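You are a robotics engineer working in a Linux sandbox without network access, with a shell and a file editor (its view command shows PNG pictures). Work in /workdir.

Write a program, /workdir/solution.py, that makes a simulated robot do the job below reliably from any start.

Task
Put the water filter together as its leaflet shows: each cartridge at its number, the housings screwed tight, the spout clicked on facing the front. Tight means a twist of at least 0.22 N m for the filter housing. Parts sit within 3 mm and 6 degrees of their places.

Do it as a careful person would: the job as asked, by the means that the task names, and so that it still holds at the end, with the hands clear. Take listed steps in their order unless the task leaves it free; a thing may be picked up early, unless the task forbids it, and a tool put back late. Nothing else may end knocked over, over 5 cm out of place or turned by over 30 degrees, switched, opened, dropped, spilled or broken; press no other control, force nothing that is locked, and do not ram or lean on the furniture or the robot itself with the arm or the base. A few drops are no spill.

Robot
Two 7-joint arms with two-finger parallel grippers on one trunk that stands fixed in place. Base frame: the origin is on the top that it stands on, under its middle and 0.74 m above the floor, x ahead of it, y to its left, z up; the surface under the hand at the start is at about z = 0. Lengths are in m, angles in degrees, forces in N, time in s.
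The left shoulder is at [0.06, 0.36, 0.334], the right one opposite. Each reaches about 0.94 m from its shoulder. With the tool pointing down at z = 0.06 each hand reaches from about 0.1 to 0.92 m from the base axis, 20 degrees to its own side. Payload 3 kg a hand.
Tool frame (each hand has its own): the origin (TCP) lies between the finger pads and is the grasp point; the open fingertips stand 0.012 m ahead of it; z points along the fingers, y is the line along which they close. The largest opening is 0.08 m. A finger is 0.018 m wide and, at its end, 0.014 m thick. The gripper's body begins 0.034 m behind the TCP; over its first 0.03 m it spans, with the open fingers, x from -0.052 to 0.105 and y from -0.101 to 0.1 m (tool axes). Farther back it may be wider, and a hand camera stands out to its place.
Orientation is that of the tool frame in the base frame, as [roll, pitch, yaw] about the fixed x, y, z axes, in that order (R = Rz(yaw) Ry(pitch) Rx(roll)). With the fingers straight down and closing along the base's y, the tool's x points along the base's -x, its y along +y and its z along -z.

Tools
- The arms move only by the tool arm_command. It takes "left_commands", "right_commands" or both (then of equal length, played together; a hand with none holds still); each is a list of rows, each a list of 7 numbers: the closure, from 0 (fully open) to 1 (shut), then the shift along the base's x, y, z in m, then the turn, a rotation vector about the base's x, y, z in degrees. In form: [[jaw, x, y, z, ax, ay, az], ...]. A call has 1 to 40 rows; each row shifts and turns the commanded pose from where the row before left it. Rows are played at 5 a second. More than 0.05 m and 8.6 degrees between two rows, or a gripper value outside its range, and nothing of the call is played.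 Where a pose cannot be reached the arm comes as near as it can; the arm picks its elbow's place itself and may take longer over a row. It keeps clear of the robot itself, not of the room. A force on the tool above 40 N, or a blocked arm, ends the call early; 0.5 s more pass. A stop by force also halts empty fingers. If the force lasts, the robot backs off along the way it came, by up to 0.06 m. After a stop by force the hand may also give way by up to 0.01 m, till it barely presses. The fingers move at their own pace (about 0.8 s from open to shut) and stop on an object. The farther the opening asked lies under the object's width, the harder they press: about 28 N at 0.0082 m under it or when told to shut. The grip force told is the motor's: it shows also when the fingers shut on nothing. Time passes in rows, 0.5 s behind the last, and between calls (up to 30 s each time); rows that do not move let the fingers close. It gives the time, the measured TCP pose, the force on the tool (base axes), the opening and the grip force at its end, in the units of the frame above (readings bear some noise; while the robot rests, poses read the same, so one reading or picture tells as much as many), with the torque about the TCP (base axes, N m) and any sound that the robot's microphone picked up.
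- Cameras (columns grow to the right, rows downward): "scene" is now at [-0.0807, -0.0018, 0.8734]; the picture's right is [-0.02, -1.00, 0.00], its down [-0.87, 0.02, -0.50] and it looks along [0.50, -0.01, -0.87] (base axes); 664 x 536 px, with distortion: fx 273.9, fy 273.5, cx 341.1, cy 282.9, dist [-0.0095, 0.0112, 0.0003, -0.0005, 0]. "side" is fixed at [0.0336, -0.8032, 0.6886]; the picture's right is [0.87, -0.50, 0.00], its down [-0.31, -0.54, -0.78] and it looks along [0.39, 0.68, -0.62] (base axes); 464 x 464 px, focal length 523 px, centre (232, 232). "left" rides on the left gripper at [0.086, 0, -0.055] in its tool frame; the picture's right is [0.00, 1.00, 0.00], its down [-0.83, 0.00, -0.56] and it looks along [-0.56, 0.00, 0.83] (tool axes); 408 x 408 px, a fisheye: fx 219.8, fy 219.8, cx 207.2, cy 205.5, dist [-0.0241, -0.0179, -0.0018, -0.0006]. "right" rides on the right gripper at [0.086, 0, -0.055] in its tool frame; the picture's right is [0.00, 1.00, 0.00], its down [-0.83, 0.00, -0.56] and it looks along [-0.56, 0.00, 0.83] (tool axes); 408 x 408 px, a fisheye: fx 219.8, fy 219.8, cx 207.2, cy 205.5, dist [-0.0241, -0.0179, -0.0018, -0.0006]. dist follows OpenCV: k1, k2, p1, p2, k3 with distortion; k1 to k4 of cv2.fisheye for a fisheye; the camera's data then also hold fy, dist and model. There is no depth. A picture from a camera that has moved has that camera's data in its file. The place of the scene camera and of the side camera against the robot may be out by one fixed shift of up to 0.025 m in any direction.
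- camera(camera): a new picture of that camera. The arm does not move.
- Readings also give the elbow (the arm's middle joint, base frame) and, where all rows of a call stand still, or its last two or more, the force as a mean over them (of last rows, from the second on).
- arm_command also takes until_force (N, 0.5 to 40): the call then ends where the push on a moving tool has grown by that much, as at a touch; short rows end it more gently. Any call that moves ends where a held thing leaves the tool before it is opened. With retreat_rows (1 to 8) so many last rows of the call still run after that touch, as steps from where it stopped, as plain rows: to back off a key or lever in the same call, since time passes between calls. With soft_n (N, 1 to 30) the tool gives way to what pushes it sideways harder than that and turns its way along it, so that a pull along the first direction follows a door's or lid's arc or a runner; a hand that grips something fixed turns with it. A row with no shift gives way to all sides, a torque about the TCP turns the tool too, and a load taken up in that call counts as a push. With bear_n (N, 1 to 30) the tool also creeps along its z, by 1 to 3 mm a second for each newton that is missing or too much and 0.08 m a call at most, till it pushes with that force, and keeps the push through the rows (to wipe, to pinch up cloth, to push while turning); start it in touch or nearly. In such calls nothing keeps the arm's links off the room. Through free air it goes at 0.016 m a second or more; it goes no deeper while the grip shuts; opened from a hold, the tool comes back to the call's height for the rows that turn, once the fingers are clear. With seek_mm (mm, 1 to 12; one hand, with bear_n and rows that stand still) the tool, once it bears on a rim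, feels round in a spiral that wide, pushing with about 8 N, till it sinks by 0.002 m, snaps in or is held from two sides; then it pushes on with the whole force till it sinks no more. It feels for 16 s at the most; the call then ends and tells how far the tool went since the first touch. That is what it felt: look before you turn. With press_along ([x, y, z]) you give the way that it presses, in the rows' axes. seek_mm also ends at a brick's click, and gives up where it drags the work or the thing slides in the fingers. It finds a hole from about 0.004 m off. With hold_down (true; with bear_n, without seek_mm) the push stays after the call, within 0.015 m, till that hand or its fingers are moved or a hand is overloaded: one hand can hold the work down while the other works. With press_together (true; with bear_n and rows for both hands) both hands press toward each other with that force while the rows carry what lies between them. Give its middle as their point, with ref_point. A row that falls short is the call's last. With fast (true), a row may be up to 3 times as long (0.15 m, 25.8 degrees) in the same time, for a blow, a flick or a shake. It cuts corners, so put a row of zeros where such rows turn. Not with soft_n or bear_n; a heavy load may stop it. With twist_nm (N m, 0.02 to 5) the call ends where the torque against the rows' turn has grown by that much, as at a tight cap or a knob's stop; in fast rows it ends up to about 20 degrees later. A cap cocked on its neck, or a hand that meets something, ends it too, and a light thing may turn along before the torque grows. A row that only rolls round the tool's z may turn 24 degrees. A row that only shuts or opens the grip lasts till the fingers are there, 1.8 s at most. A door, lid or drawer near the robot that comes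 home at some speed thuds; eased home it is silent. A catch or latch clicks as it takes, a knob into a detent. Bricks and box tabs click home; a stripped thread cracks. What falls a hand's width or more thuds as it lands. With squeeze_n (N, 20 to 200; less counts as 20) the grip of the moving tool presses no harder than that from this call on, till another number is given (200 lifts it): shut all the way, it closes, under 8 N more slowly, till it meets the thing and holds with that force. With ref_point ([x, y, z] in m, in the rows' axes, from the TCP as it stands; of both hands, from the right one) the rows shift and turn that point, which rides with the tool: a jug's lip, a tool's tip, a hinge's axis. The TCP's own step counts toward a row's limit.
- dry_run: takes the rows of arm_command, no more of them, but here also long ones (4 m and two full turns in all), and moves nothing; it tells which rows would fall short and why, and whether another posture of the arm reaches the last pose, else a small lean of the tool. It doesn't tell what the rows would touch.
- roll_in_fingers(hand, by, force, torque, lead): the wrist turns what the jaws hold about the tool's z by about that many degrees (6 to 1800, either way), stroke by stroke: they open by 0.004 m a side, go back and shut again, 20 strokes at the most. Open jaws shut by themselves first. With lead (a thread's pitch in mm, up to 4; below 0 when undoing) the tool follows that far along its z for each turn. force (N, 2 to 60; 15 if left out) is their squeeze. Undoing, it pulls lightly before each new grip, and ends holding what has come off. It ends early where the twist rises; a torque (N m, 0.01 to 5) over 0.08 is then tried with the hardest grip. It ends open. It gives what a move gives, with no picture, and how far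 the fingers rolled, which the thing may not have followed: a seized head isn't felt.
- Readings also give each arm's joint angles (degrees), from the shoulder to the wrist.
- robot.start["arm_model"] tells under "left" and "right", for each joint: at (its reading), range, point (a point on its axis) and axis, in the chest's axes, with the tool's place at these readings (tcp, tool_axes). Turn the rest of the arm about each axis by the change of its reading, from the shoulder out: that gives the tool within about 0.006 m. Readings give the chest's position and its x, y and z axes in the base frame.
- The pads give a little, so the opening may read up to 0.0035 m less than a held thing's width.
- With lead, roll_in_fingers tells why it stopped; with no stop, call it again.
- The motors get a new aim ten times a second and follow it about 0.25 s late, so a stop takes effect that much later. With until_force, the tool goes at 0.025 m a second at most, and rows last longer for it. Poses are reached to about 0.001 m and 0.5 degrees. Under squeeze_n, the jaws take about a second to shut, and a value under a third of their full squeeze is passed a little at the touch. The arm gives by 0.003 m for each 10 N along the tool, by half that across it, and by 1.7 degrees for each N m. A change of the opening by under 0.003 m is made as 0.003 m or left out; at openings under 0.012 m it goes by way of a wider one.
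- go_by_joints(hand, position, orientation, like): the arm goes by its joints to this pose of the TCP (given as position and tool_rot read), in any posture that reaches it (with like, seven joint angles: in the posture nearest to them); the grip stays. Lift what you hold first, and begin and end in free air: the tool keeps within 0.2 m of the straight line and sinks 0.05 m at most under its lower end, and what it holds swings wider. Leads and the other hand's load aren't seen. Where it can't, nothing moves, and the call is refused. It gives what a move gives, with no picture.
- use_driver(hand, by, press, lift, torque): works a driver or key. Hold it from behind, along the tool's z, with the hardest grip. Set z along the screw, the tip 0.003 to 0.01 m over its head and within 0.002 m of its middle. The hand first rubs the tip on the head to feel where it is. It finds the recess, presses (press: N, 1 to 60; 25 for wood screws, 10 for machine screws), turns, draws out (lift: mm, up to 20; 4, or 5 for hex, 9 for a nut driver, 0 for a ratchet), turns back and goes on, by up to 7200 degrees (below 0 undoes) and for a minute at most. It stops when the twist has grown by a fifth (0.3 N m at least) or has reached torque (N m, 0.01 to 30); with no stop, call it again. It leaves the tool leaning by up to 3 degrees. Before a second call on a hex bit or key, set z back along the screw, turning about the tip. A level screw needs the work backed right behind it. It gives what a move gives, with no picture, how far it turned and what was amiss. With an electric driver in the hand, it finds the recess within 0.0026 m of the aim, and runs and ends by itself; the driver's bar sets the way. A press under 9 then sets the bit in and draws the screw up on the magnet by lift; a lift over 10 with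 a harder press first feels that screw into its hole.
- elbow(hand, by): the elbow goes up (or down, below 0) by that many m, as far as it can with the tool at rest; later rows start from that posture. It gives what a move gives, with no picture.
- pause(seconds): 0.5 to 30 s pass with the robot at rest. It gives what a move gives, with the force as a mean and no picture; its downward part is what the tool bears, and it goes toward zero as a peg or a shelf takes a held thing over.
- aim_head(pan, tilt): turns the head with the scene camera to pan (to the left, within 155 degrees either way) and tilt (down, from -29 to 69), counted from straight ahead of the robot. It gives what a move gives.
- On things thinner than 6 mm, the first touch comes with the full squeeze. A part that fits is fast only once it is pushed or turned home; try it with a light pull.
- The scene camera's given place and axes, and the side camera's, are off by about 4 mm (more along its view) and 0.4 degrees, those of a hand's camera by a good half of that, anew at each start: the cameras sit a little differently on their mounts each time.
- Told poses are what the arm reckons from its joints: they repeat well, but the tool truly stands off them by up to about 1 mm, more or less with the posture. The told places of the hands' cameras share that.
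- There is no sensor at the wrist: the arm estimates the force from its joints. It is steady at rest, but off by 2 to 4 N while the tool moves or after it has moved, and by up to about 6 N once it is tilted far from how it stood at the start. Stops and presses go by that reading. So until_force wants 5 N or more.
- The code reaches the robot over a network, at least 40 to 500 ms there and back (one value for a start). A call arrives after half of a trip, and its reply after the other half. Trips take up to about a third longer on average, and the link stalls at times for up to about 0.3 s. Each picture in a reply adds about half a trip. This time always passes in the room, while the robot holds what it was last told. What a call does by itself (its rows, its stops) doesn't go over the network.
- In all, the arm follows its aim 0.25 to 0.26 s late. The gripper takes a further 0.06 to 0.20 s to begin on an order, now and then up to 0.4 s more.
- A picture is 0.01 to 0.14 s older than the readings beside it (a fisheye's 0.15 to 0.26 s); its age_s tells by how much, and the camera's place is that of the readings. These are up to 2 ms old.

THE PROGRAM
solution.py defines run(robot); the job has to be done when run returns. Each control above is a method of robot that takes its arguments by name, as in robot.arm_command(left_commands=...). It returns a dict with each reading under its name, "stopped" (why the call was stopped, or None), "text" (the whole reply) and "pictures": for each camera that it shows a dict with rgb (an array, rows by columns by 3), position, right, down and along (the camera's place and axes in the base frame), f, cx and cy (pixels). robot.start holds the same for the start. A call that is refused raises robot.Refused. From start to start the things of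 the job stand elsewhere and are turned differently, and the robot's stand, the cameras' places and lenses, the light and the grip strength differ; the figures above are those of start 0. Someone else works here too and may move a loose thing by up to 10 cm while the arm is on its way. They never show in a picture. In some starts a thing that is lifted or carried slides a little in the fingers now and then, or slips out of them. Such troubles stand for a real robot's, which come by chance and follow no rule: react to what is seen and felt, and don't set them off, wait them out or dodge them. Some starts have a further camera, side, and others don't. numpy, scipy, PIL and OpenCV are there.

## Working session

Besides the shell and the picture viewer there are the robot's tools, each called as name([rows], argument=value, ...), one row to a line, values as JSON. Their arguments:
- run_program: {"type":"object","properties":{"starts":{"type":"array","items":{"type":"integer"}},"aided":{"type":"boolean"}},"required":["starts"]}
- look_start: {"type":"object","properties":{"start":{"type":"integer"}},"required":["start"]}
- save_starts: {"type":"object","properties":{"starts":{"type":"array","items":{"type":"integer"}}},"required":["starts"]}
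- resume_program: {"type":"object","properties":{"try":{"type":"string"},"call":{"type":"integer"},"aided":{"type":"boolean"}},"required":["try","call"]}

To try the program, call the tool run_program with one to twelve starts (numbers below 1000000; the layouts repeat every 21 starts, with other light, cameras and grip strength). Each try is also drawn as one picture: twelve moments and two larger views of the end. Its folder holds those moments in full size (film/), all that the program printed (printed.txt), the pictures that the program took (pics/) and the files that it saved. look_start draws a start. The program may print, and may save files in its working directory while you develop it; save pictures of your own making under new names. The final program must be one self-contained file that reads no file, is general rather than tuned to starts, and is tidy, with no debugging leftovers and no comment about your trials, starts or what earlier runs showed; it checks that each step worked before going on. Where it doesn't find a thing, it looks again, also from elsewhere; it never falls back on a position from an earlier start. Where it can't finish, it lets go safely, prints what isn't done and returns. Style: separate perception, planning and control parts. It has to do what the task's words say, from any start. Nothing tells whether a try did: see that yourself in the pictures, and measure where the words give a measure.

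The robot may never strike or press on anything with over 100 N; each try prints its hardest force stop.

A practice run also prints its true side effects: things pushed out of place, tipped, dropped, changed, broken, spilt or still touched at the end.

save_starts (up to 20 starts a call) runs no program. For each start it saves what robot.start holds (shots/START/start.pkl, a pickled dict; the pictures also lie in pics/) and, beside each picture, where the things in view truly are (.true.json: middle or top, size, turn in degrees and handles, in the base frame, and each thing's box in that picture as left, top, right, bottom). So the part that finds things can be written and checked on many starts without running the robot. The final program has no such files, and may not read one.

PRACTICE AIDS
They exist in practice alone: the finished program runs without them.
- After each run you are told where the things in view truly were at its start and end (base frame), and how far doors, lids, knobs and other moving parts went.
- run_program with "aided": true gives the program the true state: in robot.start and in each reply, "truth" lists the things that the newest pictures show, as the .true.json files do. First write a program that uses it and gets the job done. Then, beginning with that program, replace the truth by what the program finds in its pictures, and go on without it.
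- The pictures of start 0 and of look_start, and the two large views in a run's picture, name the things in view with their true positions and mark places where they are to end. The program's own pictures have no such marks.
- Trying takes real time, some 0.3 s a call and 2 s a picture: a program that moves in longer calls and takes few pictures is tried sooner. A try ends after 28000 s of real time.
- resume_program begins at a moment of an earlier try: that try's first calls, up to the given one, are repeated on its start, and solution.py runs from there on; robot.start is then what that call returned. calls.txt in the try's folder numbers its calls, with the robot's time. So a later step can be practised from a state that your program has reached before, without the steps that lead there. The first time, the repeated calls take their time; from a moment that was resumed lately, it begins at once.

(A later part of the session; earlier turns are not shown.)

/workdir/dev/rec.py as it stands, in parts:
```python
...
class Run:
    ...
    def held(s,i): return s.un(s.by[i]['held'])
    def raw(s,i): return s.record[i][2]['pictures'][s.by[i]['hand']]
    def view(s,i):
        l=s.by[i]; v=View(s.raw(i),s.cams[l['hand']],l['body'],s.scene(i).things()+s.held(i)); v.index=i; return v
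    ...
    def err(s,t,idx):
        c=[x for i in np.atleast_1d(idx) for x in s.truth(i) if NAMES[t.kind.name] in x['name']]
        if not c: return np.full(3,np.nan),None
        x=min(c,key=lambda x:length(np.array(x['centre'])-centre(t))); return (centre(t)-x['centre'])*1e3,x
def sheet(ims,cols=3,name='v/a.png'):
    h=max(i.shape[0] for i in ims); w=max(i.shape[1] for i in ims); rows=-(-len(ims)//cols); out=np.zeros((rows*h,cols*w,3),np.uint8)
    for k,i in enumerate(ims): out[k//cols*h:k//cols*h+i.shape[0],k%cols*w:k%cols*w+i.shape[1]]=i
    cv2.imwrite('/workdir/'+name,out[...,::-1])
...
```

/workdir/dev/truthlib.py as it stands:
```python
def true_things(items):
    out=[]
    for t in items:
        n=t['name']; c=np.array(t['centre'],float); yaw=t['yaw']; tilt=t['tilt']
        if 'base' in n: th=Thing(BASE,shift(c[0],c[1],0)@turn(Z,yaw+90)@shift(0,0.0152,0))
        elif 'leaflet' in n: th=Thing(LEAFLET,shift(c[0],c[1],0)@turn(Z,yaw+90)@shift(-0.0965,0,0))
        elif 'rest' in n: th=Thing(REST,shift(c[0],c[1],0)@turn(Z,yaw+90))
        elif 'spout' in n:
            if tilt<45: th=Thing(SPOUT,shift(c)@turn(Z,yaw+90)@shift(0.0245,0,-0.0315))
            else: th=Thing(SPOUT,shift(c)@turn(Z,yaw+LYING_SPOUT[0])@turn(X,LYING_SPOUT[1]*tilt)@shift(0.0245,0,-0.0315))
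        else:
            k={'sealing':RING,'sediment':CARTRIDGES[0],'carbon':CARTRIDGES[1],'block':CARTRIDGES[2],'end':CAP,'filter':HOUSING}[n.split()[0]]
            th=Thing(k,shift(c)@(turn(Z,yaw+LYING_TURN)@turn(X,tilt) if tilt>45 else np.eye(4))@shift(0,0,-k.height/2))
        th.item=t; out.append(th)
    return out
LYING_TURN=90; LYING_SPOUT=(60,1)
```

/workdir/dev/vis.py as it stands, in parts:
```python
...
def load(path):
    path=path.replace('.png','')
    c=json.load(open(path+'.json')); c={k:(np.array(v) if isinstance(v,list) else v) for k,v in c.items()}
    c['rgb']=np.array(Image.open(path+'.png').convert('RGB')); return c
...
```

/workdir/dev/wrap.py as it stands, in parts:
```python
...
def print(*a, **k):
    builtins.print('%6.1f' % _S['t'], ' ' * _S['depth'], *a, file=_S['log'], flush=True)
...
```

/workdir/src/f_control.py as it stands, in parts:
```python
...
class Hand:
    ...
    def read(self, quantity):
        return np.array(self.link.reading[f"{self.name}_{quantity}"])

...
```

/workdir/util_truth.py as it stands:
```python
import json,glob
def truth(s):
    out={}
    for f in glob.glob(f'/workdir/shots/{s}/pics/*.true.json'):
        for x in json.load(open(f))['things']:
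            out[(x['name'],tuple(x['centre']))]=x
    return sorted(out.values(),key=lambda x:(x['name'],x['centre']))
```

```bash
cd /workdir && cat src/f_control.py
```

```text
# ======================================================================================
# Control
# ======================================================================================

FULL_OPENING = 0.08
ROW_TURN, ROW_ROLL, MOST_ROWS = 8.0, 20.0, 40
BRISK, STEADY, CREEP = 0.025, 0.012, 0.002
LONGEST_HOP = 75.0
SQUEEZE, RING_SQUEEZE = 40, 20


class Link:
    """Passes calls on to the robot and keeps its latest readings."""

    def __init__(self, robot):
        self.robot, self.reading = robot, robot.start

    def call(self, control, **arguments):
        try:
            reply = getattr(self.robot, control)(**arguments)
        except self.robot.Refused as refusal:
            raise Setback(f"{control} was refused: {refusal}") from refusal
        if "left_position" in reply:
            self.reading = reply
        return reply


class Hand:
    """One arm with its gripper: the readings and the elementary moves. `load` is what it holds, in the tool's frame."""

    def __init__(self, name, link):
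        self.name, self.link, self.arm = name, link, Arm(name, link.reading)
        self.closure = float(np.clip(1 - self.gap / FULL_OPENING, 0, 1))
        self.load = None

    def read(self, quantity):
        return np.array(self.link.reading[f"{self.name}_{quantity}"])

    @property
    def pose(self):
        return frame(self.read("position"), Rotation.from_euler("xyz", self.read("tool_rot"), degrees=True).as_matrix())

    @property
    def joints(self):
        return self.read("joint angles")

    @property
    def gap(self):
        return float(self.read("finger_gap"))

    @property
    def carried(self):
        return Thing(self.load.kind, self.pose @ self.load.pose)

    def grips(self, kind):
        return 0.5 * grip_width(kind) < self.gap < grip_width(kind) + 0.004

    def body(self):
        """Balls that cover the arm as it stands."""
        middles, radii = self.arm.placed_balls(self.joints, np.zeros((0, 4)))
        gripper = np.vstack([HAND_BALLS, finger_balls(self.gap)])
        return np.vstack([np.c_[middles[0], radii], np.c_[carry(self.pose, gripper[:, :3]), gripper[:, 3]],
                          STAND_BALLS + (*self.arm.shoulder[:2], 0, 0)])

    def rows(self, steps):
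        return {f"{self.name}_commands": [[self.closure, *map(float, step)] for step in steps]}

    def play(self, steps, **options):
        """Plays the steps and tells why they were stopped, if they were."""
        for first in range(0, len(steps), MOST_ROWS):
            reply = self.link.call("arm_command", **self.rows(steps[first:first + MOST_ROWS]), **options)
            if reply["stopped"]:
                return reply["stopped"]
        return None

    def steps_to(self, goal, pace):
        step = step_between(self.pose, goal)
        count = int(max(length(step[:3]) / pace, length(step[3:]) / ROW_TURN)) + 1
        return [step / count] * count

    def can_reach(self, *goals):
        """Whether the robot itself finds the straight ways through these poses open."""
        steps = [step_between(start, goal) for start, goal in zip((self.pose,) + goals, goals)]
        return "every row is in reach" in self.link.call("dry_run", **self.rows(steps))["text"]

    def glide(self, goal, pace=STEADY, **options):
        """A straight move through free air."""
        stop = self.play(self.steps_to(goal, pace), **options)
        if stop:
            raise Setback(f"the {self.name} hand was stopped: {stop}")
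        if length(self.pose[:3, 3] - goal[:3, 3]) > 0.012:
            raise Setback(f"the {self.name} hand fell short")

    def settle(self, goal, point=np.zeros(3), tolerance=0.0008, tries=4):
        """Corrects what is left after a move, until a point of the tool's frame is where it should be."""
        for _ in range(tries):
            step = step_between(self.pose, goal)
            if length(carry(goal, point) - carry(self.pose, point)) < tolerance and length(step[3:]) < 0.6:
                return
            self.play(self.steps_to(stepped(self.pose, 0.8 * step), 2 * CREEP))

    def feel_down(self, depth, force, pace=CREEP):
        """Creeps down and tells whether the push rose to that force."""
        return bool(self.play(self.steps_to(shift(0, 0, -depth) @ self.pose, pace), until_force=force))

    def roll(self, degrees, sink=0.0, pace=ROW_ROLL, **options):
        """Turns the tool about its own z and tells why that was stopped, if it was."""
        count = int(abs(degrees) / pace) + 1
        return self.play([np.r_[-sink * Z, degrees * self.pose[:3, 2]] / count] * count, **options)

    def wait(self, rows=1, **options):
        return self.play([np.zeros(6)] * rows, **options)

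    def open_to(self, opening):
        self.closure, self.load = float(np.clip(1 - opening / FULL_OPENING, 0, 1)), None
        if abs(self.gap - opening) > 0.001:
            self.wait()

    def clamp(self, squeeze):
        self.closure = 1.0
        self.wait(squeeze_n=squeeze)

    def hop(self, joints, splits=2):
        """A straight move of the joints, in shorter parts where it is long or the robot refuses it."""
        if effort(self.joints, joints) <= LONGEST_HOP:
            goal = self.arm.tool_poses(joints)[0]
            try:
                reply = self.link.call("go_by_joints", hand=self.name, position=goal[:3, 3].tolist(), like=joints.tolist(),
                                       orientation=Rotation.from_matrix(goal[:3, :3]).as_euler("xyz", degrees=True).tolist())
            except Setback:
                if not splits:
                    raise
                splits -= 1
            else:
                if reply["stopped"]:
                    raise Setback(f"the {self.name} arm was stopped: {reply['stopped']}")
                return
        self.hop((self.joints + joints) / 2, splits)
        self.hop(joints, splits)

    def withdraw(self):
        """Rises clear of the table: straight up with a load, else back along the fingers."""
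        if self.load:
            way = (CARRYING_HEIGHT - self.carried.pose[2, 3]) * Z
        else:
            way = back_way(self.pose, max(LIFT + PAD_TIP - self.pose[2, 3], 0.07 * (self.pose[2, 3] < 0.16)))
        if way[2] > 0.01:
            self.glide(shift(way) @ self.pose, BRISK)

    def tool_for(self, target):
        """The tool pose that brings the load to the target; a round load keeps its spin."""
        if self.load.kind.symmetric:
            axis = self.carried.pose[:3, 2]
            upright = turn(unit(np.cross(axis, Z)), angle_between(axis, Z)) @ self.carried.pose
            target = frame(target[:3, 3], upright[:3, :3])
        return target @ inverse(self.load.pose)


class Crew:
    """Both hands at the table: looking, travelling, picking up and putting down."""

    def __init__(self, robot):
        self.link = Link(robot)
        self.hands = {name: Hand(name, self.link) for name in HANDS}
        self.cameras = {name: Camera(robot.start["pictures"][name]) for name in HANDS}
        self.scene = Scene()
        self.planner = Planner(self.scene, self.hands)
        self.calibrated, self.surveys = set(), 0
        self.hand, self.reach = self.hands["left"], None

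    def held(self):
        return [hand.carried for hand in self.hands.values() if hand.load]

    def look(self):
        picture = self.link.call("camera", camera=self.hand.name)["pictures"][self.hand.name]
        body = np.vstack([hand.body() for hand in self.hands.values()] + [POST_BALLS])
        return View(picture, self.cameras[self.hand.name], body, self.scene.things() + self.held())

    def move_arm(self, name, joints):
        hand = self.hands[name]
        if effort(hand.joints, joints) > 3:
            for posture in self.planner.route(name, joints):
                hand.hop(posture)

    def park(self, name):
        if effort(self.hands[name].joints, self.planner.parking[name]) > 15:
            self.move_arm(name, self.planner.parking[name])

    def travel(self, name, joints):
        """Makes that hand the one at work, with the other out of its way, and brings it to a posture."""
        self.park(HANDS[name == "left"])
        self.hand = self.hands[name]
        self.move_arm(name, joints)

    def begin(self, reach):
        """Goes to the start of a reach and makes sure that the arm can go on from there."""
        if not reach:
            raise Setback("there is no way for a hand to get there")
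        self.reach = reach
        self.travel(reach.hand, reach.joints)
        if not self.hand.can_reach(reach.tool):
            raise Setback(f"the {reach.hand} arm cannot make its reach")

    def view_from(self, name, tool):
        """Views from a tool pose: one, or none if the arm cannot get there."""
        reach = self.planner.best(name, bare_reaches([(tool, 0)], FULL_OPENING, 0.01), CAUTIONS[1])
        if not reach:
            return []
        self.travel(name, reach.joints)
        return [self.look()]

    def survey(self):
        """Looks over the whole table, from other places each time."""
        self.surveys += 1
        views = []
        for side, name in (0.42, "right"), (0.42, "left"), (0.13, "left"), (0.13, "right"):
            views += self.view_from(name, lookout(name, side, self.surveys - 1))
            if side < 0.2 and name not in self.calibrated:
                self.scene.find_fixtures(views)
                for tool in base_lookouts(self.scene.base, self.hands[name].arm):
                    views += self.view_from(name, tool)
                self.scene.calibrate(self.cameras[name], [view for view in views if view.camera is self.cameras[name]])
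                self.calibrated.add(name)
        self.scene.find_parts(views, [thing.kind for thing in self.held()])

    def follow_part(self, reach):
        """Looks at the part ahead of the hand and corrects the reach for it."""
        view, part, before = self.look(), reach.part, reach.part.pose
        self.scene.track(part, view)
        self.scene.track_neighbours(part.middle, view)
        step = step_between(reach.tool, part.pose @ inverse(before) @ reach.tool)
        if length(step[:3]) > 0.015 or length(step[3:]) > 15:
            self.reach = None
            raise Setback(f"the {part.kind.name} has moved")
        reach.tool = stepped(reach.tool, step)
        if not self.planner.is_clear(reach):
            raise Setback(f"there is no room around the {part.kind.name}")

    def pick_up(self, reach):
        hand, part = self.hands[reach.hand], reach.part
        hand.open_to(grip_opening(part.kind))
        self.begin(reach)
        self.follow_part(reach)
        hand.glide(shift(back_way(reach.tool, 0.04)) @ reach.tool)
        self.follow_part(reach)
        if part.kind is RING:
            self.straddle_wall(reach.tool)
        else:
            hand.glide(reach.tool, 0.005, until_force=9)
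            hand.settle(reach.tool, tolerance=0.001)
        in_hand = inverse(hand.pose) @ part.pose
        hand.clamp(RING_SQUEEZE if part.kind is RING else SQUEEZE)
        if not hand.grips(part.kind):
            hand.open_to(grip_opening(part.kind))
            raise Setback(f"the fingers missed the {part.kind.name}")
        self.scene.loose.remove(part)
        hand.load = Thing(part.kind, shift(0, (inverse(reach.grip.tool) - in_hand)[1] @ (*part.kind.middle, 1), 0) @ in_hand)
        hand.glide(shift(reach.way_out) @ hand.pose, 0.016)
        self.check_load(self.look())

    def straddle_wall(self, tool):
        """Brings the fingertips down on both sides of a ring's wall, to just above what the ring lies on."""
        hand, above = self.hand, shift(0, 0, 0.007) @ tool
        hand.glide(above, 0.006)
        hand.settle(above, tolerance=0.0007)
        hand.feel_down(0.012, 5, 0.001)
        if abs(hand.pose[2, 3] - tool[2, 3]) > 0.003:
            raise Setback("the fingers did not get down beside the ring")
        hand.settle(frame((*tool[:2, 3], hand.pose[2, 3] + 0.0008), tool[:3, :3]))

    def check_load(self, view):
        """Makes sure that the part is still held, and finds how it lies in the fingers by now."""
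        hand = self.hand
        if not hand.grips(hand.load.kind):
            raise Setback(f"the {hand.load.kind.name} has left the fingers")
        hand.load = find_in_hand(hand.load, hand.pose, view, self.scene.things()) or hand.load

    def set_down(self, reach):
        """Stands the held part up on the table."""
        self.begin(reach)
        hand, view, kind = self.hand, self.look(), self.hand.load.kind
        self.check_load(view)
        self.scene.track_neighbours(reach.target[:3, 3], view, self.held())
        if nearest_surface(self.scene.things(), carry(reach.target, kind.skin)).min() < 0.005:
            raise Setback("the free spot has been taken")
        hand.glide(hand.tool_for(shift(0, 0, 0.01) @ reach.target))
        hand.feel_down(0.014, 6)
        if hand.carried.pose[2, 3] > 0.004:
            raise Setback(f"the {kind.name} did not reach the table")
        spot = shift(hand.carried.pose[:3, 3] * (1, 1, 0))
        self.scene.loose.append(Thing(kind, spot if kind.symmetric else spot @ frame(0 * Z, reach.target[:3, :3])))
        hand.open_to(grip_opening(kind))
        hand.withdraw()

    def recover(self):
        """Gets the hand at work into the clear after a setback, and tells whether it has lost its load."""
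        hand = self.hand
        if self.reach:
            self.planner.failed.append(self.reach)
        self.reach, loaded = None, bool(hand.load)
        for _ in range(2):
            if hand.load and not hand.grips(hand.load.kind):
                hand.load = None
            with contextlib.suppress(Setback):
                hand.withdraw()
        return loaded and not hand.load
```

```bash
cd /workdir && cat src/g_job.py; cat dev/wrap.py; cat dev/rec.py; cat dev/sub.py; cat dev/brief.sh dev/calls.sh
```

```text
# ======================================================================================
# The job
# ======================================================================================

ATTEMPTS = 10
PUSH = 32
TIGHT = 0.4
HEIGHT_TOLERANCE = 0.0018


class Assembly:
    """Fills the seats one after the other, in the leaflet's order."""

    def __init__(self, robot):
        self.crew = Crew(robot)
        self.scene, self.planner = self.crew.scene, self.crew.planner
        self.done, self.in_doubt = [], True

    def carry_out(self):
        for hand in self.crew.hands.values():
            hand.glide(shift(0, 0, max(0.38 - hand.pose[2, 3], 0)) @ hand.pose, BRISK)
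        for seat in SEATS:
            self.complete(seat)
            self.done.append(seat)

    def complete(self, seat):
        for attempt in range(1, ATTEMPTS + 1):
            try:
                if seat not in self.scene.filled:
                    self.bring(seat)
                self.secure(seat)
                return
            except Setback as setback:
                print(f"{seat.name}: {setback}")
                lost = self.crew.recover()
                self.in_doubt |= lost or attempt % 3 == 0
        raise Setback(f"{seat.name} could not be fitted")

    def bring(self, seat):
        """Gets a part onto its seat, by way of the table where one grip does not serve or a neighbour is in the way."""
        crew = self.crew
        for _ in range(5):
            if not crew.hand.load:
                if self.in_doubt or not any(part.kind is seat.kind for part in self.scene.loose):
                    crew.survey()
                    self.in_doubt = False
                crew.pick_up(self.planner.next_pick(seat))
            reach, seated = self.planner.next_place(crew.hand.name, seat)
            if seated:
                return self.insert(seat, reach)
            crew.set_down(reach)
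        raise Setback("the part could not be got into a grip that serves")

    def insert(self, seat, reach):
        crew = self.crew
        crew.begin(reach)
        hand = crew.hand
        for clearance in (0.02, 0.0005 if seat.kind is RING else 0.004):
            view = crew.look()
            crew.check_load(view)
            self.scene.track_base(view, crew.held())
            above = hand.tool_for(shift(0, 0, seat.entry + clearance) @ self.scene.place_of(seat))
            hand.glide(above, STEADY if clearance > 0.01 else 0.005)
        hand.settle(above, hand.load.pose[:3, 3], 0.0005, tries=12)
        if seat.kind is RING:
            hand.open_to(0.0095)
        else:
            self.lower(seat)
            hand.open_to(grip_opening(seat.kind))
        self.scene.filled.append(seat)
        hand.withdraw()

    def lower(self, seat):
        """Lowers the held part until it bears, feeling round where it catches on a rim, and pushes it home."""
        hand = self.crew.hand
        rest = self.scene.place_of(seat)[2, 3] + THREAD_LENGTH * (seat.kind is HOUSING)

        def height():
            return hand.carried.pose[2, 3] - rest

        for _ in range(3):
            if height() > seat.entry - 0.008:
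                hand.feel_down(height() - seat.entry + 0.012, 9)
            if 0.012 < height() < seat.entry - 0.008:
                hand.feel_down(height() - 0.008, 12, 0.005)
            if height() < 0.012 and height() < seat.entry - 0.003:
                hand.feel_down(height() + 0.003, 9)
                break
            hand.wait(5, bear_n=12, seek_mm=4, press_along=[0, 0, -1])
        if not hand.grips(seat.kind):
            raise Setback("the part has left the fingers")
        if height() > min(0.012, seat.entry - 0.003):
            raise Setback("the part does not go on")
        if seat.kind is not HOUSING:
            hand.feel_down(height() + 0.012, PUSH - 9)

    def inspect(self, seat):
        """The part on a seat, with its pose in the seat's frame."""
        crew, middle = self.crew, carry(self.scene.place_of(seat), seat.kind.middle)
        ahead = carry(inverse(crew.hand.pose), middle)
        if length(ahead[:2]) > 0.06 or not 0 < ahead[2] < 0.22:
            tools = [(shift(middle + 0.09 * Z) @ spin @ pointing_down(0), 0) for spin in SPINS]
            crew.begin(self.planner.best_at_any_caution(HANDS, lambda: bare_reaches(tools, FULL_OPENING, 0.05)))
        view = crew.look()
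        self.scene.track_base(view)
        part = self.scene.inspect(seat, view)
        if not part:
            self.give_up(seat)
        return part

    def secure(self, seat):
        """Checks a part that has been let go on its seat, and works on it until it is home; else it has to come off."""
        misfit = {RING: self.flatten, HOUSING: self.tighten, SPOUT: self.click_on}.get(seat.kind, self.press)(seat)
        if misfit is not None:
            self.scene.filled.remove(seat)
            self.scene.loose.append(Thing(seat.kind, self.scene.place_of(seat) @ misfit))
            raise Setback("the part does not go home")

    def give_up(self, seat):
        self.scene.filled.remove(seat)
        self.in_doubt = True
        raise Setback("the part is not on its seat")

    def flatten(self, seat):
        for attempt in range(7):
            ring = self.inspect(seat)
            if ring.lean < 4.5 and ring.middle[2] < RING.middle[2] + 0.0035:
                return None
            self.smooth(seat, ring, wipe=ring.lean > 14 and attempt % 3 < 2)
        return self.inspect(seat).pose

    def smooth(self, seat, ring, wipe):
        """Pushes a cocked ring down with a finger on either side of the neck, one of them over its raised side.

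        Where that side is caught on the neck's rim, the finger first wipes it outward.
        """
        crew, place, wide = self.crew, self.scene.place_of(seat), 0.0455
        raised = heading(-(place @ ring.pose)[:2, 2])
        tools = [(shift(place[:3, 3] + 0.042 * Z) @ pointing_down(raised + 90 + half + off), 4 * abs(off))
                 for half in (0, 180) for off in (0, 15, -15, 30, -30)]
        crew.begin(self.planner.best_at_any_caution(HANDS, lambda: bare_reaches(tools, wide, 0.08)))
        hand, above = crew.hand, crew.reach.tool
        hand.open_to(0.036 if wipe else wide)
        hand.glide(above)
        hand.settle(above)
        if wipe:
            hand.feel_down(0.013, 6)
            hand.play([np.r_[-0.001 * Z, 0, 0, 0]])
            hand.open_to(wide)
        for stroke in range(8):
            depth = hand.pose[2, 3] - place[2, 3] - 0.0185
            if depth < 0.0015:
                break
            twist = step_between(hand.pose, above @ turn(Z, 12 * (-1) ** stroke))[3:] @ hand.pose[:3, 2]
            hand.roll(twist, min(depth, 0.006), 5, until_force=14)
        hand.withdraw()

    def gauge(self, seat, push):
        """By how much a part stands too high, felt with the shut fingertips; a high one is first pushed down."""
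        crew, top = self.crew, carry(self.scene.place_of(seat), seat.kind.height * Z)
        hover = min(seat.entry, 0.016) + 0.004
        tools = [(shift(top + hover * Z) @ spin @ pointing_down(0) @ shift(0, 0, -PAD_TIP), 0) for spin in SPINS]
        reach = self.planner.best_at_any_caution(HANDS, lambda: bare_reaches(tools, 0.0, 0.03))
        crew.begin(reach)
        hand = crew.hand
        hand.open_to(0.0)
        hand.glide(reach.tool, 0.005, until_force=9)
        touched = hand.feel_down(hover + 0.005, 7)
        if touched and (push or hand.pose[2, 3] - PAD_TIP - top[2] > HEIGHT_TOLERANCE):
            hand.feel_down(0.03, 38)
        excess = hand.pose[2, 3] - PAD_TIP - top[2]
        hand.withdraw()
        if not touched or excess < -0.0035:
            self.give_up(seat)
        return excess

    def press(self, seat):
        excess = self.gauge(seat, push=False)
        return shift(0, 0, excess) if excess > HEIGHT_TOLERANCE else None

    def click_on(self, seat):
        excess = self.gauge(seat, push=True)
        askew = heading(self.inspect(seat).pose[:2, 0])
        return shift(0, 0, excess) @ turn(Z, askew) if excess > HEIGHT_TOLERANCE or abs(askew) > 4.5 else None

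    def tighten(self, seat):
        for _ in range(3):
            tight = self.screw(seat)
            excess = self.gauge(seat, push=False)
            if tight and excess < HEIGHT_TOLERANCE:
                return None
        return shift(0, 0, excess)

    def screw(self, seat):
        """Screws a housing down stroke by stroke until it stops, then tightens it."""
        crew, opening = self.crew, grip_width(HOUSING) + 0.011
        grip_point = carry(self.scene.place_of(seat), (HOUSING.height - 0.01) * Z)
        reach, stroke = self.planner.screwing(grip_point, opening)
        crew.begin(reach)
        hand = crew.hand
        hand.open_to(opening)
        hand.glide(shift(0, 0, 0.035) @ reach.tool)
        hand.glide(reach.tool, 0.005, until_force=9)
        for _ in range(int(1800 / stroke)):
            hand.settle(reach.tool, tolerance=0.0008)
            hand.clamp(SQUEEZE)
            if not hand.grips(HOUSING):
                raise Setback("the fingers missed the housing")
            start = hand.joints[6]
            stopped = hand.roll(stroke, THREAD_PITCH * stroke / 360, 15, twist_nm=TIGHT)
            tight = stopped and all(hand.roll(16, pace=2, twist_nm=TIGHT) for _ in range(2))
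            hand.open_to(opening)
            if tight:
                break
            hand.roll(hand.joints[6] - start, hand.pose[2, 3] - reach.tool[2, 3])
        hand.withdraw()
        return tight

    def finish(self):
        """Puts down whatever is still held and clears the table of both arms."""
        crew = self.crew
        for _ in range(3):
            try:
                if crew.hand.load:
                    crew.set_down(self.planner.next_place(crew.hand.name, None)[0])
                for name in (crew.hand.name,) + HANDS:
                    crew.park(name)
                return
            except Setback as setback:
                print(f"Clearing up: {setback}")
                crew.recover()


def run(robot):
    assembly = Assembly(robot)
    try:
        assembly.carry_out()
    except Setback as setback:
        print(f"Stopped: {setback}")
    assembly.finish()
    left = [seat.name for seat in SEATS if seat not in assembly.done]
    print("Not done: " + ", ".join(left) if left else "The water filter is put together.")


# ---------------------------------------------------------------- development wrapper
import pickle, time, builtins, traceback, sys
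np.set_printoptions(precision=1, suppress=True, linewidth=200)
_S = dict(t=0.0, truth={}, depth=0, log=None, record=[])
def print(*a, **k):
    builtins.print('%6.1f' % _S['t'], ' ' * _S['depth'], *a, file=_S['log'], flush=True)
_NAMES = {'ring': 'sealing', 'cartridge 1': 'sediment', 'cartridge 2': 'carbon', 'cartridge 3': 'block', 'cap': 'end cap', 'housing': 'housing', 'spout': 'spout', 'base': 'base', 'rest': 'rest', 'leaflet': 'leaflet'}
def _centre(t):
    if t.kind is SPOUT: return carry(t.pose, np.array([-0.0245, 0, 0.0315]))
    if t.kind is BASE: return carry(t.pose, np.array([0, -0.0152, 0.03]))
    return t.middle
def _vs(t):
    c = [x for x in _S['truth'] if _NAMES[t.kind.name] in x['name']]
    s = '%s at %s lean %.1f' % (t.kind.name, _centre(t) * 1e3, t.lean) + ('' if t.kind.symmetric else ' yaw %.1f' % heading(t.pose[:2, 0]))
    if not c: return s
    x = min(c, key=lambda x: length(np.array(x['centre']) - _centre(t)))
    return s + ' | err %s true tilt %s' % ((_centre(t) - x['centre']) * 1e3, x['tilt']) + ('' if t.kind.symmetric else ' yaw %s' % ((x['yaw'] + 270) % 360 - 180))
class _Recorder:
    def __init__(s, robot):
        s._r = robot; s.Refused = robot.Refused; s.start = {k: v for k, v in robot.start.items() if k != 'truth'}
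        _S['truth'] = robot.start.get('truth') or []; _S['record'].append(('start', None, robot.start))
    def __getattr__(s, name):
        def call(**k):
            try: rep = getattr(s._r, name)(**k)
            except s.Refused as e:
                _S['record'].append((name, k, str(e))); print('!! refused', name, e); raise
            _S['record'].append((name, k, rep)); _S['t'] = rep.get('time_s', _S['t'])
            if rep.get('truth'): _S['truth'] = rep['truth']
            h = k.get('hand') or k.get('camera') or ('left' if 'left_commands' in k else 'right')
            ex = {a: v for a, v in rep.items() if not a.startswith(('stop', 'left_', 'right_', 'chest', 'head', 'left j', 'right j')) and a not in ('text', 'truth', 'pictures', 'time_s', 'arm_model') and v is not None}
            if name == 'dry_run':
                if 'every row is in reach' not in rep['text']: print('!! dry', rep['text'][:300])
            elif name == 'camera': print('. #%d cam' % (len(_S['record']) - 1), h[0])
            else:
                rows = k.get(h + '_commands'); opts = {a: v for a, v in k.items() if a not in ('hand', 'position', 'like', 'orientation', h + '_commands')}
                d = '' if rows is None else '%d x %s' % (len(rows), np.sum(rows, 0)[1:] * [1e3, 1e3, 1e3, 1, 1, 1])
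                print('. #%d' % (len(_S['record']) - 1), name[:3], h[0], d, opts or '', '->', np.array(rep[h + '_position']) * 1e3, np.array(rep[h + '_tool_rot']), 'F', np.array(rep[h + '_ft_force']), 'Mz', rep[h + '_moment'][2], 'gap %.1f' % (rep[h + '_finger_gap'] * 1e3), rep[h + '_grip_force'], ('STOP ' + rep['stopped'][:110]) if rep['stopped'] else '', ex or '')
            return {a: v for a, v in rep.items() if a != 'truth'}
        return call
def _short(a):
    if isinstance(a, Seat): return a.name
    if isinstance(a, Thing): return _vs(a)
    if isinstance(a, Reach): return '<%s %s tilt %.0f yaw %.0f cost %.0f q %s>' % (a.hand, a.tool[:3, 3] * 1e3, angle_between(-a.tool[:3, 2], Z) * np.sign(a.tool[2, 0] + 1e-9), heading(-a.tool[:2, 0]), a.cost, None if a.joints is None else a.joints.round())
    if isinstance(a, tuple): return ' '.join(_short(x) for x in a)
    if isinstance(a, (str, bool, int, float, np.integer)): return str(a)
    return ''
def _trace(cls, name, after=None):
    f = getattr(cls, name)
    def g(self, *a, **k):
        t0 = time.process_time()
        if not after: print('>', name, _short(a[:1] if name in ('smooth', 'press') else a))
        _S['depth'] += 1; _S['stack'].append(name + ' ' + (a[0].name if a and isinstance(a[0], Seat) else a[0].part.kind.name if a and isinstance(a[0], Reach) and a[0].part else ''))
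        try: r = f(self, *a, **k)
        finally: _S['depth'] -= 1; _S['stack'].pop()
        if after: print('=', name, after(self, a, r), '(%.1fs)' % (time.process_time() - t0))
        return r
    setattr(cls, name, g)
for _c, _ns in ((Assembly, 'complete insert lower secure smooth screw finish'), (Crew, 'survey pick_up set_down recover')):
    for _n in _ns.split(): _trace(_c, _n)
for _n in ('next_pick', 'next_place', 'screwing'): _trace(Planner, _n, lambda s, a, r: _short(r))
_trace(Scene, 'find_parts', lambda s, a, r: '\n' + '\n'.join('          ' + _vs(t) for t in [s.base] + s.fixtures + s.loose))
_trace(Assembly, 'gauge', lambda s, a, r: '%.1f' % (r * 1e3))
_trace(Scene, 'calibrate', lambda s, a, r: str(a[0].error * [1e3, 1e3, 1e3, 10, 10, 10]))
_trace(Scene, 'track', lambda s, a, r: _vs(a[0]))
_trace(Scene, 'track_base', lambda s, a, r: _vs(s.base))
_trace(Scene, 'inspect', lambda s, a, r: 'None' if r is None else 'off %s ' % ((r.middle - r.kind.middle) * 1e3) + _vs(Thing(r.kind, s.place_of(a[0]) @ r.pose)))
_trace(Crew, 'check_load', lambda s, a, r: 'in tool %s %s ' % (s.hand.load.middle * 1e3, np.degrees(s.hand.load.pose[:2, 2])) + _vs(s.hand.carried))
_S['looks'] = []; _S['stack'] = []
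_look = Crew.look
def _look2(s):
    v = _look(s); pack = lambda ts: [(t.kind.name, t.pose.copy()) for t in ts]
    _S['looks'].append(dict(index=len(_S['record']) - 1, hand=s.hand.name, tool=s.hand.pose, body=np.vstack([h.body() for h in s.hands.values()] + [POST_BALLS]),
        error=s.cameras[s.hand.name].error.copy(), base=pack([s.scene.base] if s.scene.base else []), fixtures=pack(s.scene.fixtures), loose=pack(s.scene.loose), held=pack(s.held()),
        filled=[SEATS.index(x) for x in s.scene.filled], stack=list(_S['stack']), survey=s.surveys, readings={k: v for k, v in s.link.reading.items() if k.startswith(HANDS)}))
    return v
Crew.look = _look2
_run = run
def run(robot):
    _S['log'] = _S['log'] or open('log.txt', 'w')
    try: _run(_Recorder(robot))
    except BaseException: print(traceback.format_exc())
    finally:
        if _S['log'] is not sys.stdout: pickle.dump((_S['record'], _S['looks']), open('record.pkl', 'wb'))
exec(open('/workdir/dev/offline.py').read())
KINDS={k.name:k for k in [BASE,LEAFLET,REST,RING,CAP,HOUSING,SPOUT]+CARTRIDGES}
NAMES={'ring':'sealing','cartridge 1':'sediment','cartridge 2':'carbon','cartridge 3':'block','cap':'end cap','housing':'housing','spout':'spout','base':'base','rest':'rest','leaflet':'leaflet'}
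def centre(t):
    if t.kind is SPOUT: return carry(t.pose,np.array([-0.0245,0,0.0315]))
    if t.kind is BASE: return carry(t.pose,np.array([0,-0.0152,0.03]))
    if t.kind is LEAFLET: return carry(t.pose,np.array([0.0965,0,0.133]))
    return t.middle
class Run:
        s.path=path; s.record,s.looks=pickle.load(open(path+'/record.pkl','rb'))
        s.cams={h:Camera(s.record[0][2]['pictures'][h]) for h in HANDS}
        for l in s.looks: s.cams[l['hand']].error=l['error']
        s.by={l['index']:l for l in s.looks}
    def un(s,ts): return [Thing(KINDS[n],p.copy()) for n,p in ts]
    def scene(s,i):
        l=s.by[i]; sc=Scene(); b=s.un(l['base']); sc.base=b[0] if b else None
        sc.fixtures=s.un(l['fixtures']); sc.loose=s.un(l['loose']); sc.filled=[SEATS[k] for k in l['filled']]; return sc
    def held(s,i): return s.un(s.by[i]['held'])
    def raw(s,i): return s.record[i][2]['pictures'][s.by[i]['hand']]
    def view(s,i):
        l=s.by[i]; v=View(s.raw(i),s.cams[l['hand']],l['body'],s.scene(i).things()+s.held(i)); v.index=i; return v
    def truth(s,i): return s.record[i][2].get('truth') or []
    def tagged(s,word,survey=None): return [l['index'] for l in s.looks if l['stack'] and word in l['stack'][-1] and survey in (None,l['survey'])]
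    def err(s,t,idx):
        c=[x for i in np.atleast_1d(idx) for x in s.truth(i) if NAMES[t.kind.name] in x['name']]
        if not c: return np.full(3,np.nan),None
        x=min(c,key=lambda x:length(np.array(x['centre'])-centre(t))); return (centre(t)-x['centre'])*1e3,x
def sheet(ims,cols=3,name='v/a.png'):
    h=max(i.shape[0] for i in ims); w=max(i.shape[1] for i in ims); rows=-(-len(ims)//cols); out=np.zeros((rows*h,cols*w,3),np.uint8)
    for k,i in enumerate(ims): out[k//cols*h:k//cols*h+i.shape[0],k%cols*w:k%cols*w+i.shape[1]]=i
    cv2.imwrite('/workdir/'+name,out[...,::-1])
def label(im,text): im=np.ascontiguousarray(im); cv2.putText(im,text,(3,14),0,0.45,(0,255,255),1,cv2.LINE_AA); return im
import glob
def sub(old, new, count=1):
    hits=[p for p in sorted(glob.glob('/workdir/src/[a-z]_*.py')) if old in open(p).read()]
    assert len(hits)==1, (hits, old)
    s=open(hits[0]).read(); assert count!=1 or s.count(old)==1, ('ambiguous', old); open(hits[0],'w').write(s.replace(old,new))
def between(start, end, new):
    hits=[p for p in sorted(glob.glob('/workdir/src/[a-z]_*.py')) if start in open(p).read()]
    assert len(hits)==1, (hits, start)
    s=open(hits[0]).read(); assert s.count(start)==1,('ambiguous',start); i=s.index(start); j=s.index(end,i+len(start)) if end else len(s)
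    open(hits[0],'w').write(s[:i]+new+s[j:])
#!/bin/bash
# the log without the single calls, but with stops
grep -vE '^ *[0-9.]+ +\. #' "$1/log.txt" | sed -E 's/ q \[[^]]*\]//; s/ +/ /g' | grep -vE "> (pick_up|insert|secure|lower)|track_base" | cut -c1-${2:-170}
#!/bin/bash
# calls.sh run t0 t1 [width]
awk -v a=$2 -v b=$3 '$1>=a && $1<=b' $1/log.txt | grep -vE "cam [lr]" | sed -E "s/ +/ /g; s/STOP stopped in row/STOP/; s/\(right hand\): |\(left hand\): //; s/ q \[[^]]*\]//; s/the force on the tool changed by as much as was asked.*/force/; s/; the commanded pose.*//; s/\[ /[/g; s/ \]/]/g; s/'//g; s/(-?0\. )+0\.\]/0]/; s/true tilt/tt/" | cut -c1-${4:-190}
```

```bash
cd /workdir && cat dev/offline.py; python - <<'E'
import pickle,numpy as np
np.set_printoptions(precision=1,suppress=True,linewidth=200)
for run,a,b in (('024_start1',376,392),('024_start5',364,374)):
    rec,looks=pickle.load(open(f'runs/{run}/record.pkl','rb'))
    for i in range(a,b):
        n,k,r=rec[i]
        if isinstance(r,str): print(i,n,r); continue
        if n in('camera','dry_run'): print(i,n); continue
        rows=k.get('right_commands')
        print(i,n,None if rows is None else (len(rows),np.sum(rows,0)[1:]*[1e3,1e3,1e3,1,1,1]),np.array(r['right_joint angles']),np.array(r['right_tool_rot']),r['stopped'],r['time_s'])
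    print(rec[0][2]['arm_model']['right']['range'], rec[0][2]['arm_model']['right']['axis'][6],rec[0][2]['arm_model']['right']['tool_axes'])
    print(rec[0][2]['arm_model']['left']['range'], rec[0][2]['arm_model']['left']['axis'][6])
E
```

```text
import pickle,sys,time,glob,os
sys.path.insert(0,'/workdir'); sys.path.insert(0,'/workdir/dev')
from util_truth import truth
for f in sorted(glob.glob('/workdir/src/[a-z]_*.py')): exec(compile(open(f).read(),f,'exec'))
exec(open('/workdir/dev/truthlib.py').read())
np.set_printoptions(precision=3,suppress=True,linewidth=170)
def all_balls(start,reading,hand):
    out=[]
    for h in HANDS:
        arm=Arm(h,start); m,r=arm.placed_balls(reading[h+'_joint angles'],np.zeros((0,4)))
        out.append(np.c_[m[0],r])
        T=frame(reading[h+'_position'],Rotation.from_euler('xyz',reading[h+'_tool_rot'],degrees=True).as_matrix())
        b=np.vstack([HAND_BALLS,finger_balls(reading[h+'_finger_gap'])]); out.append(np.c_[carry(T,b[:,:3]),b[:,3]])
        out.append(STAND_BALLS+(*arm.shoulder[:2],0,0))
    return np.vstack(out+[POST_BALLS])
def load_run(path):
    D=pickle.load(open(path+'/shots.pkl','rb')); things=true_things(D['truth']); cams={}
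    for s in D['shots']:
        cam=cams.setdefault(s['hand'],Camera(s['picture']))
        s['view']=View(s['picture'],cam,all_balls(D['start'],s['reading'],s['hand']),[t for t in things if t.kind in (BASE,LEAFLET)] if s['tag']!='survey' else [])
    return D['shots'],things,cams
def draw(view,things,others=(),scale=3,box=None,raw=None):
    im=(np.clip(view.rgb*100,0,255)).astype(np.uint8) if raw is None else raw.copy(); im[~view.open]//=2
    im=cv2.resize(im,None,fx=scale,fy=scale,interpolation=cv2.INTER_CUBIC)
    for t in things:
        p=visible_edges(t,view,[o for o in others if o is not t and o.kind is not t.kind or length(o.middle-t.middle)>0.02])[0]
        if len(p):
            for q in (view.project(p)+0.5)*scale-0.5: cv2.circle(im,(int(round(q[0]*4)),int(round(q[1]*4))),4,(255,255,0),-1,cv2.LINE_AA,2)
    if box is not None:
        c=(view.project(box[0])*scale).astype(int); h=box[1]*scale; im=np.pad(im,((h,h),(h,h),(0,0))); c=np.clip(c,0,408*scale); im=im[c[1]:c[1]+2*h,c[0]:c[0]+2*h]
    return np.ascontiguousarray(im)
import vis
def residuals(thing,views,others,reach=2.5):
    """per edge-sample residual in mm (outward positive) using groups"""
    out=[]
    for v in views:
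        points,tangents,outward,tones=visible_edges(thing,v,others)
        if not len(points): continue
        pixels=v.project(points); sl=np.stack([v.project(points+1e-5*a)-pixels for a in np.eye(3)],-1)/1e-5
        n=unit(np.einsum("npx,nx->np",sl,tangents))[:,::-1]*(1,-1); pulls=np.einsum("np,npx->nx",n,sl); sg=np.sign(np.sum(pulls*outward,1,keepdims=True)); n=n*sg; pulls=pulls*sg
        o,c=edge_offsets(v,pixels,n,tones,reach)
        out.append(np.c_[o/np.sum(pulls*outward,1)*1e3,c,o])
    return np.vstack(out) if out else np.zeros((0,3))
def with_edges(kind,edges):
    k=copy.copy(kind); k.edges=edges; return k
376 arm_command (4, array([ 0.,  0., -7.,  0.,  0.,  0.])) [ 36.7  22.9  31.8 107.7 -14.9  53.2  30.3] [ 179.9    0.3 -135. ] None 574.6
377 arm_command (16, array([  0. ,   0. , -76.1,   0. ,   0. ,   0. ])) [ 39.2  29.9  28.4 109.6 -19.8  44.9  33.4] [ 179.9    0.4 -134.9] None 578.4
378 arm_command (6, array([  0.,   0., -10.,   0.,   0.,   0.])) [ 39.4  30.3  28.2 109.4 -20.   44.9  33.6] [-179.9    0.3 -135. ] stopped in row 5 (right hand): the force on the tool changed by as much as was asked; the commanded pose now lies on the row's line, as far along as the tool got 580.0
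379 arm_command (1, array([0., 0., 0., 0., 0., 0.])) [ 39.4  30.2  28.2 109.6 -20.   44.8  33.6] [ 180.     0.3 -135. ] None 581.0
380 arm_command (3, array([-0.3, -0.3, 70. ,  0. ,  0. ,  0. ])) [ 37.4  23.6  31.  107.8 -15.1  52.8  30.6] [-179.9   -0.1 -135.1] None 582.3
381 go_by_joints None [ 35.1  23.7  33.7 107.  -16.2  54.2 106.2] [-179.9    0.2  150. ] None 585.1
382 dry_run
383 arm_command (1, array([0., 0., 0., 0., 0., 0.])) [ 35.1  23.7  33.7 107.  -16.2  54.2 106.1] [-179.9    0.2  150.1] None 586.4
384 arm_command (5, array([ -0.2,   0.3, -55.1,   0.2,   0.1,  -0.1])) [ 36.9  28.5  31.2 108.9 -19.3  47.8 108.1] [179.9  -0.2 150. ] None 588.1
385 arm_command (7, array([  0.3,  -0.4, -34.5,  -0.2,  -0.1,   0. ])) [ 36.9  32.3  30.8 109.2 -22.6  44.6 110.1] [179.9  -0.2 150. ] None 590.1
386 arm_command (1, array([0., 0., 0., 0., 0., 0.])) [ 37.1  32.3  30.7 109.  -22.7  44.7 110.3] [179.9   0.  150. ] None 591.8
387 arm_command (19, array([   0. ,    0. ,   -2.3,    0.2,    0.4, -275. ])) [120.   51.9 -63.2 105.9  55.2  59.8 118.4] [-179.5   -0.1   94.8] None 593.7
388 arm_command (1, array([0., 0., 0., 0., 0., 0.])) [120.4  52.  -63.3 106.1  55.2  59.2 118.5] [180.   -0.2  94.9] None 594.7
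389 arm_command (1, array([ 0. ,  0. , -0.3, -0. ,  0. , -8.2])) [120.4  52.  -63.3 106.1  55.2  59.3 118.5] [180.   -0.2  94.9] None 595.5
390 arm_command (6, array([ 0.1,  0.3, -0.2, -0.1, -0.1, 44.1])) [116.6  47.1 -57.7 106.3  48.5  55.7  77.8] [-179.8    0.2  139. ] None 597.3
391 arm_command (2, array([ 0.4, -0.7, -0.1,  0.2,  0. ,  8.8])) [115.6  45.6 -56.3 106.9  47.2  54.4  69.4] [180.   -0.1 147.7] None 598.3
[[-164.0, 164.0], [-99.0, 99.0], [-164.0, 164.0], [6.0, 174.0], [-164.0, 164.0], [-33.0, 179.0], [-209.0, 119.0]] [0.0002, 0.0, -1.0] [[-1.0, -0.0007, -0.0002], [-0.0007, 1.0, 0.0], [0.0002, 0.0, -1.0]]
[[-164.0, 164.0], [-99.0, 99.0], [-164.0, 164.0], [6.0, 174.0], [-164.0, 164.0], [-33.0, 179.0], [-209.0, 119.0]] [-0.0005, -0.0004, 1.0]
364 arm_command (8, array([ 0.3,  0.7,  0.6,  0.1, -0.1, 58. ])) [134.4  40.8 -74.5 134.   55.9  49.3  64.9] [180.    0.2 135.7] None 558.8
365 arm_command (2, array([ 0.1,  0. ,  0.1,  0.1,  0.1, 11.4])) [133.4  38.4 -73.2 134.2  53.7  47.8  54.7] [-179.8   -0.1  147.1] None 559.9
366 arm_command (1, array([ 0.7, -0.1,  0.2,  0.1, -0.2,  2.3])) [133.   38.  -73.  134.1  53.2  47.6  53. ] [-179.8   -0.1  149. ] None 560.7
367 arm_command (1, array([-0.3, -0.1,  0.1,  0.1, -0.2,  0.8])) [133.4  37.6 -73.  134.6  53.5  46.4  51.8] [179.5   0.  150.1] None 561.5
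368 arm_command (1, array([0., 0., 0., 0., 0., 0.])) [133.7  38.4 -73.5 134.6  54.1  47.2  51.4] [179.7   0.  150.1] None 563.8
369 arm_command (18, array([   0. ,    0. ,   -2.1,    0.7,    1.2, -255. ])) [137.3  49.9 -78.4 133.2  63.8  56.3 119.1] [179.7   0.1  77.3] None 565.7
370 arm_command (1, array([0., 0., 0., 0., 0., 0.])) [137.3  49.6 -78.5 133.3  64.1  55.9 118.6] [179.8  -0.3  77.6] None 567.5
371 arm_command (4, array([  0. ,   0. ,   0.1,   0.3,   0.3, -67.2])) [137.6  50.7 -78.9 133.2  64.9  56.8 118.7] [179.8  -0.3  77.1] None 568.3
372 arm_command (8, array([ 0.1,  0.1,  0.2, -0.3,  0.1, 58.3])) [134.7  41.7 -74.9 133.9  56.9  50.   64.5] [180.    0.1 135.5] None 570.6
373 arm_command (2, array([-0. ,  0.1,  0.2,  0. ,  0.1, 11.6])) [133.8  39.4 -73.7 134.2  54.7  48.3  54.2] [180.   0. 147.] None 571.6
[[-164.0, 164.0], [-99.0, 99.0], [-164.0, 164.0], [6.0, 174.0], [-164.0, 164.0], [-33.0, 179.0], [-209.0, 119.0]] [-0.0017, 0.001, -1.0] [[-1.0, 0.0043, 0.0017], [0.0043, 1.0, 0.001], [-0.0017, 0.001, -1.0]]
[[-164.0, 164.0], [-99.0, 99.0], [-164.0, 164.0], [6.0, 174.0], [-164.0, 164.0], [-33.0, 179.0], [-209.0, 119.0]] [0.0004, 0.0004, 1.0]
```

```bash
cd /workdir && cat > dev/t1.py <<'E'
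exec(open('/workdir/dev/rec.py').read())
ims=[]
for path,idx in (('runs/024_start5',(428,430)),):
    R=Run(path)
    for i in idx:
        v=R.view(i); h=R.held(i)
        print(i,R.by[i]['stack'],R.err(h[0],i))
        ims.append(cv2.resize(R.raw(i)['rgb'],None,fx=2,fy=2,interpolation=cv2.INTER_CUBIC))
sheet(ims,2)
E
OPENBLAS_NUM_THREADS=1 timeout 200 python dev/t1.py
```

```text
428 ['complete housing 2', 'insert housing 2'] (array([ 0.081, -0.123, -1.286]), {'name': 'filter housing', 'centre': [0.32, -0.028, 0.223], 'size': [0.053, 0.053, 0.104], 'yaw': -151.0, 'tilt': 0, 'foot_top_z': [0.171, 0.275]})
430 ['complete housing 2', 'insert housing 2'] (array([ 5.53 , -3.313, -1.512]), {'name': 'filter housing', 'centre': [0.314, -0.023, 0.213], 'size': [0.053, 0.053, 0.104], 'yaw': -150.0, 'tilt': 11, 'foot_top_z': [0.155, 0.271]})
```

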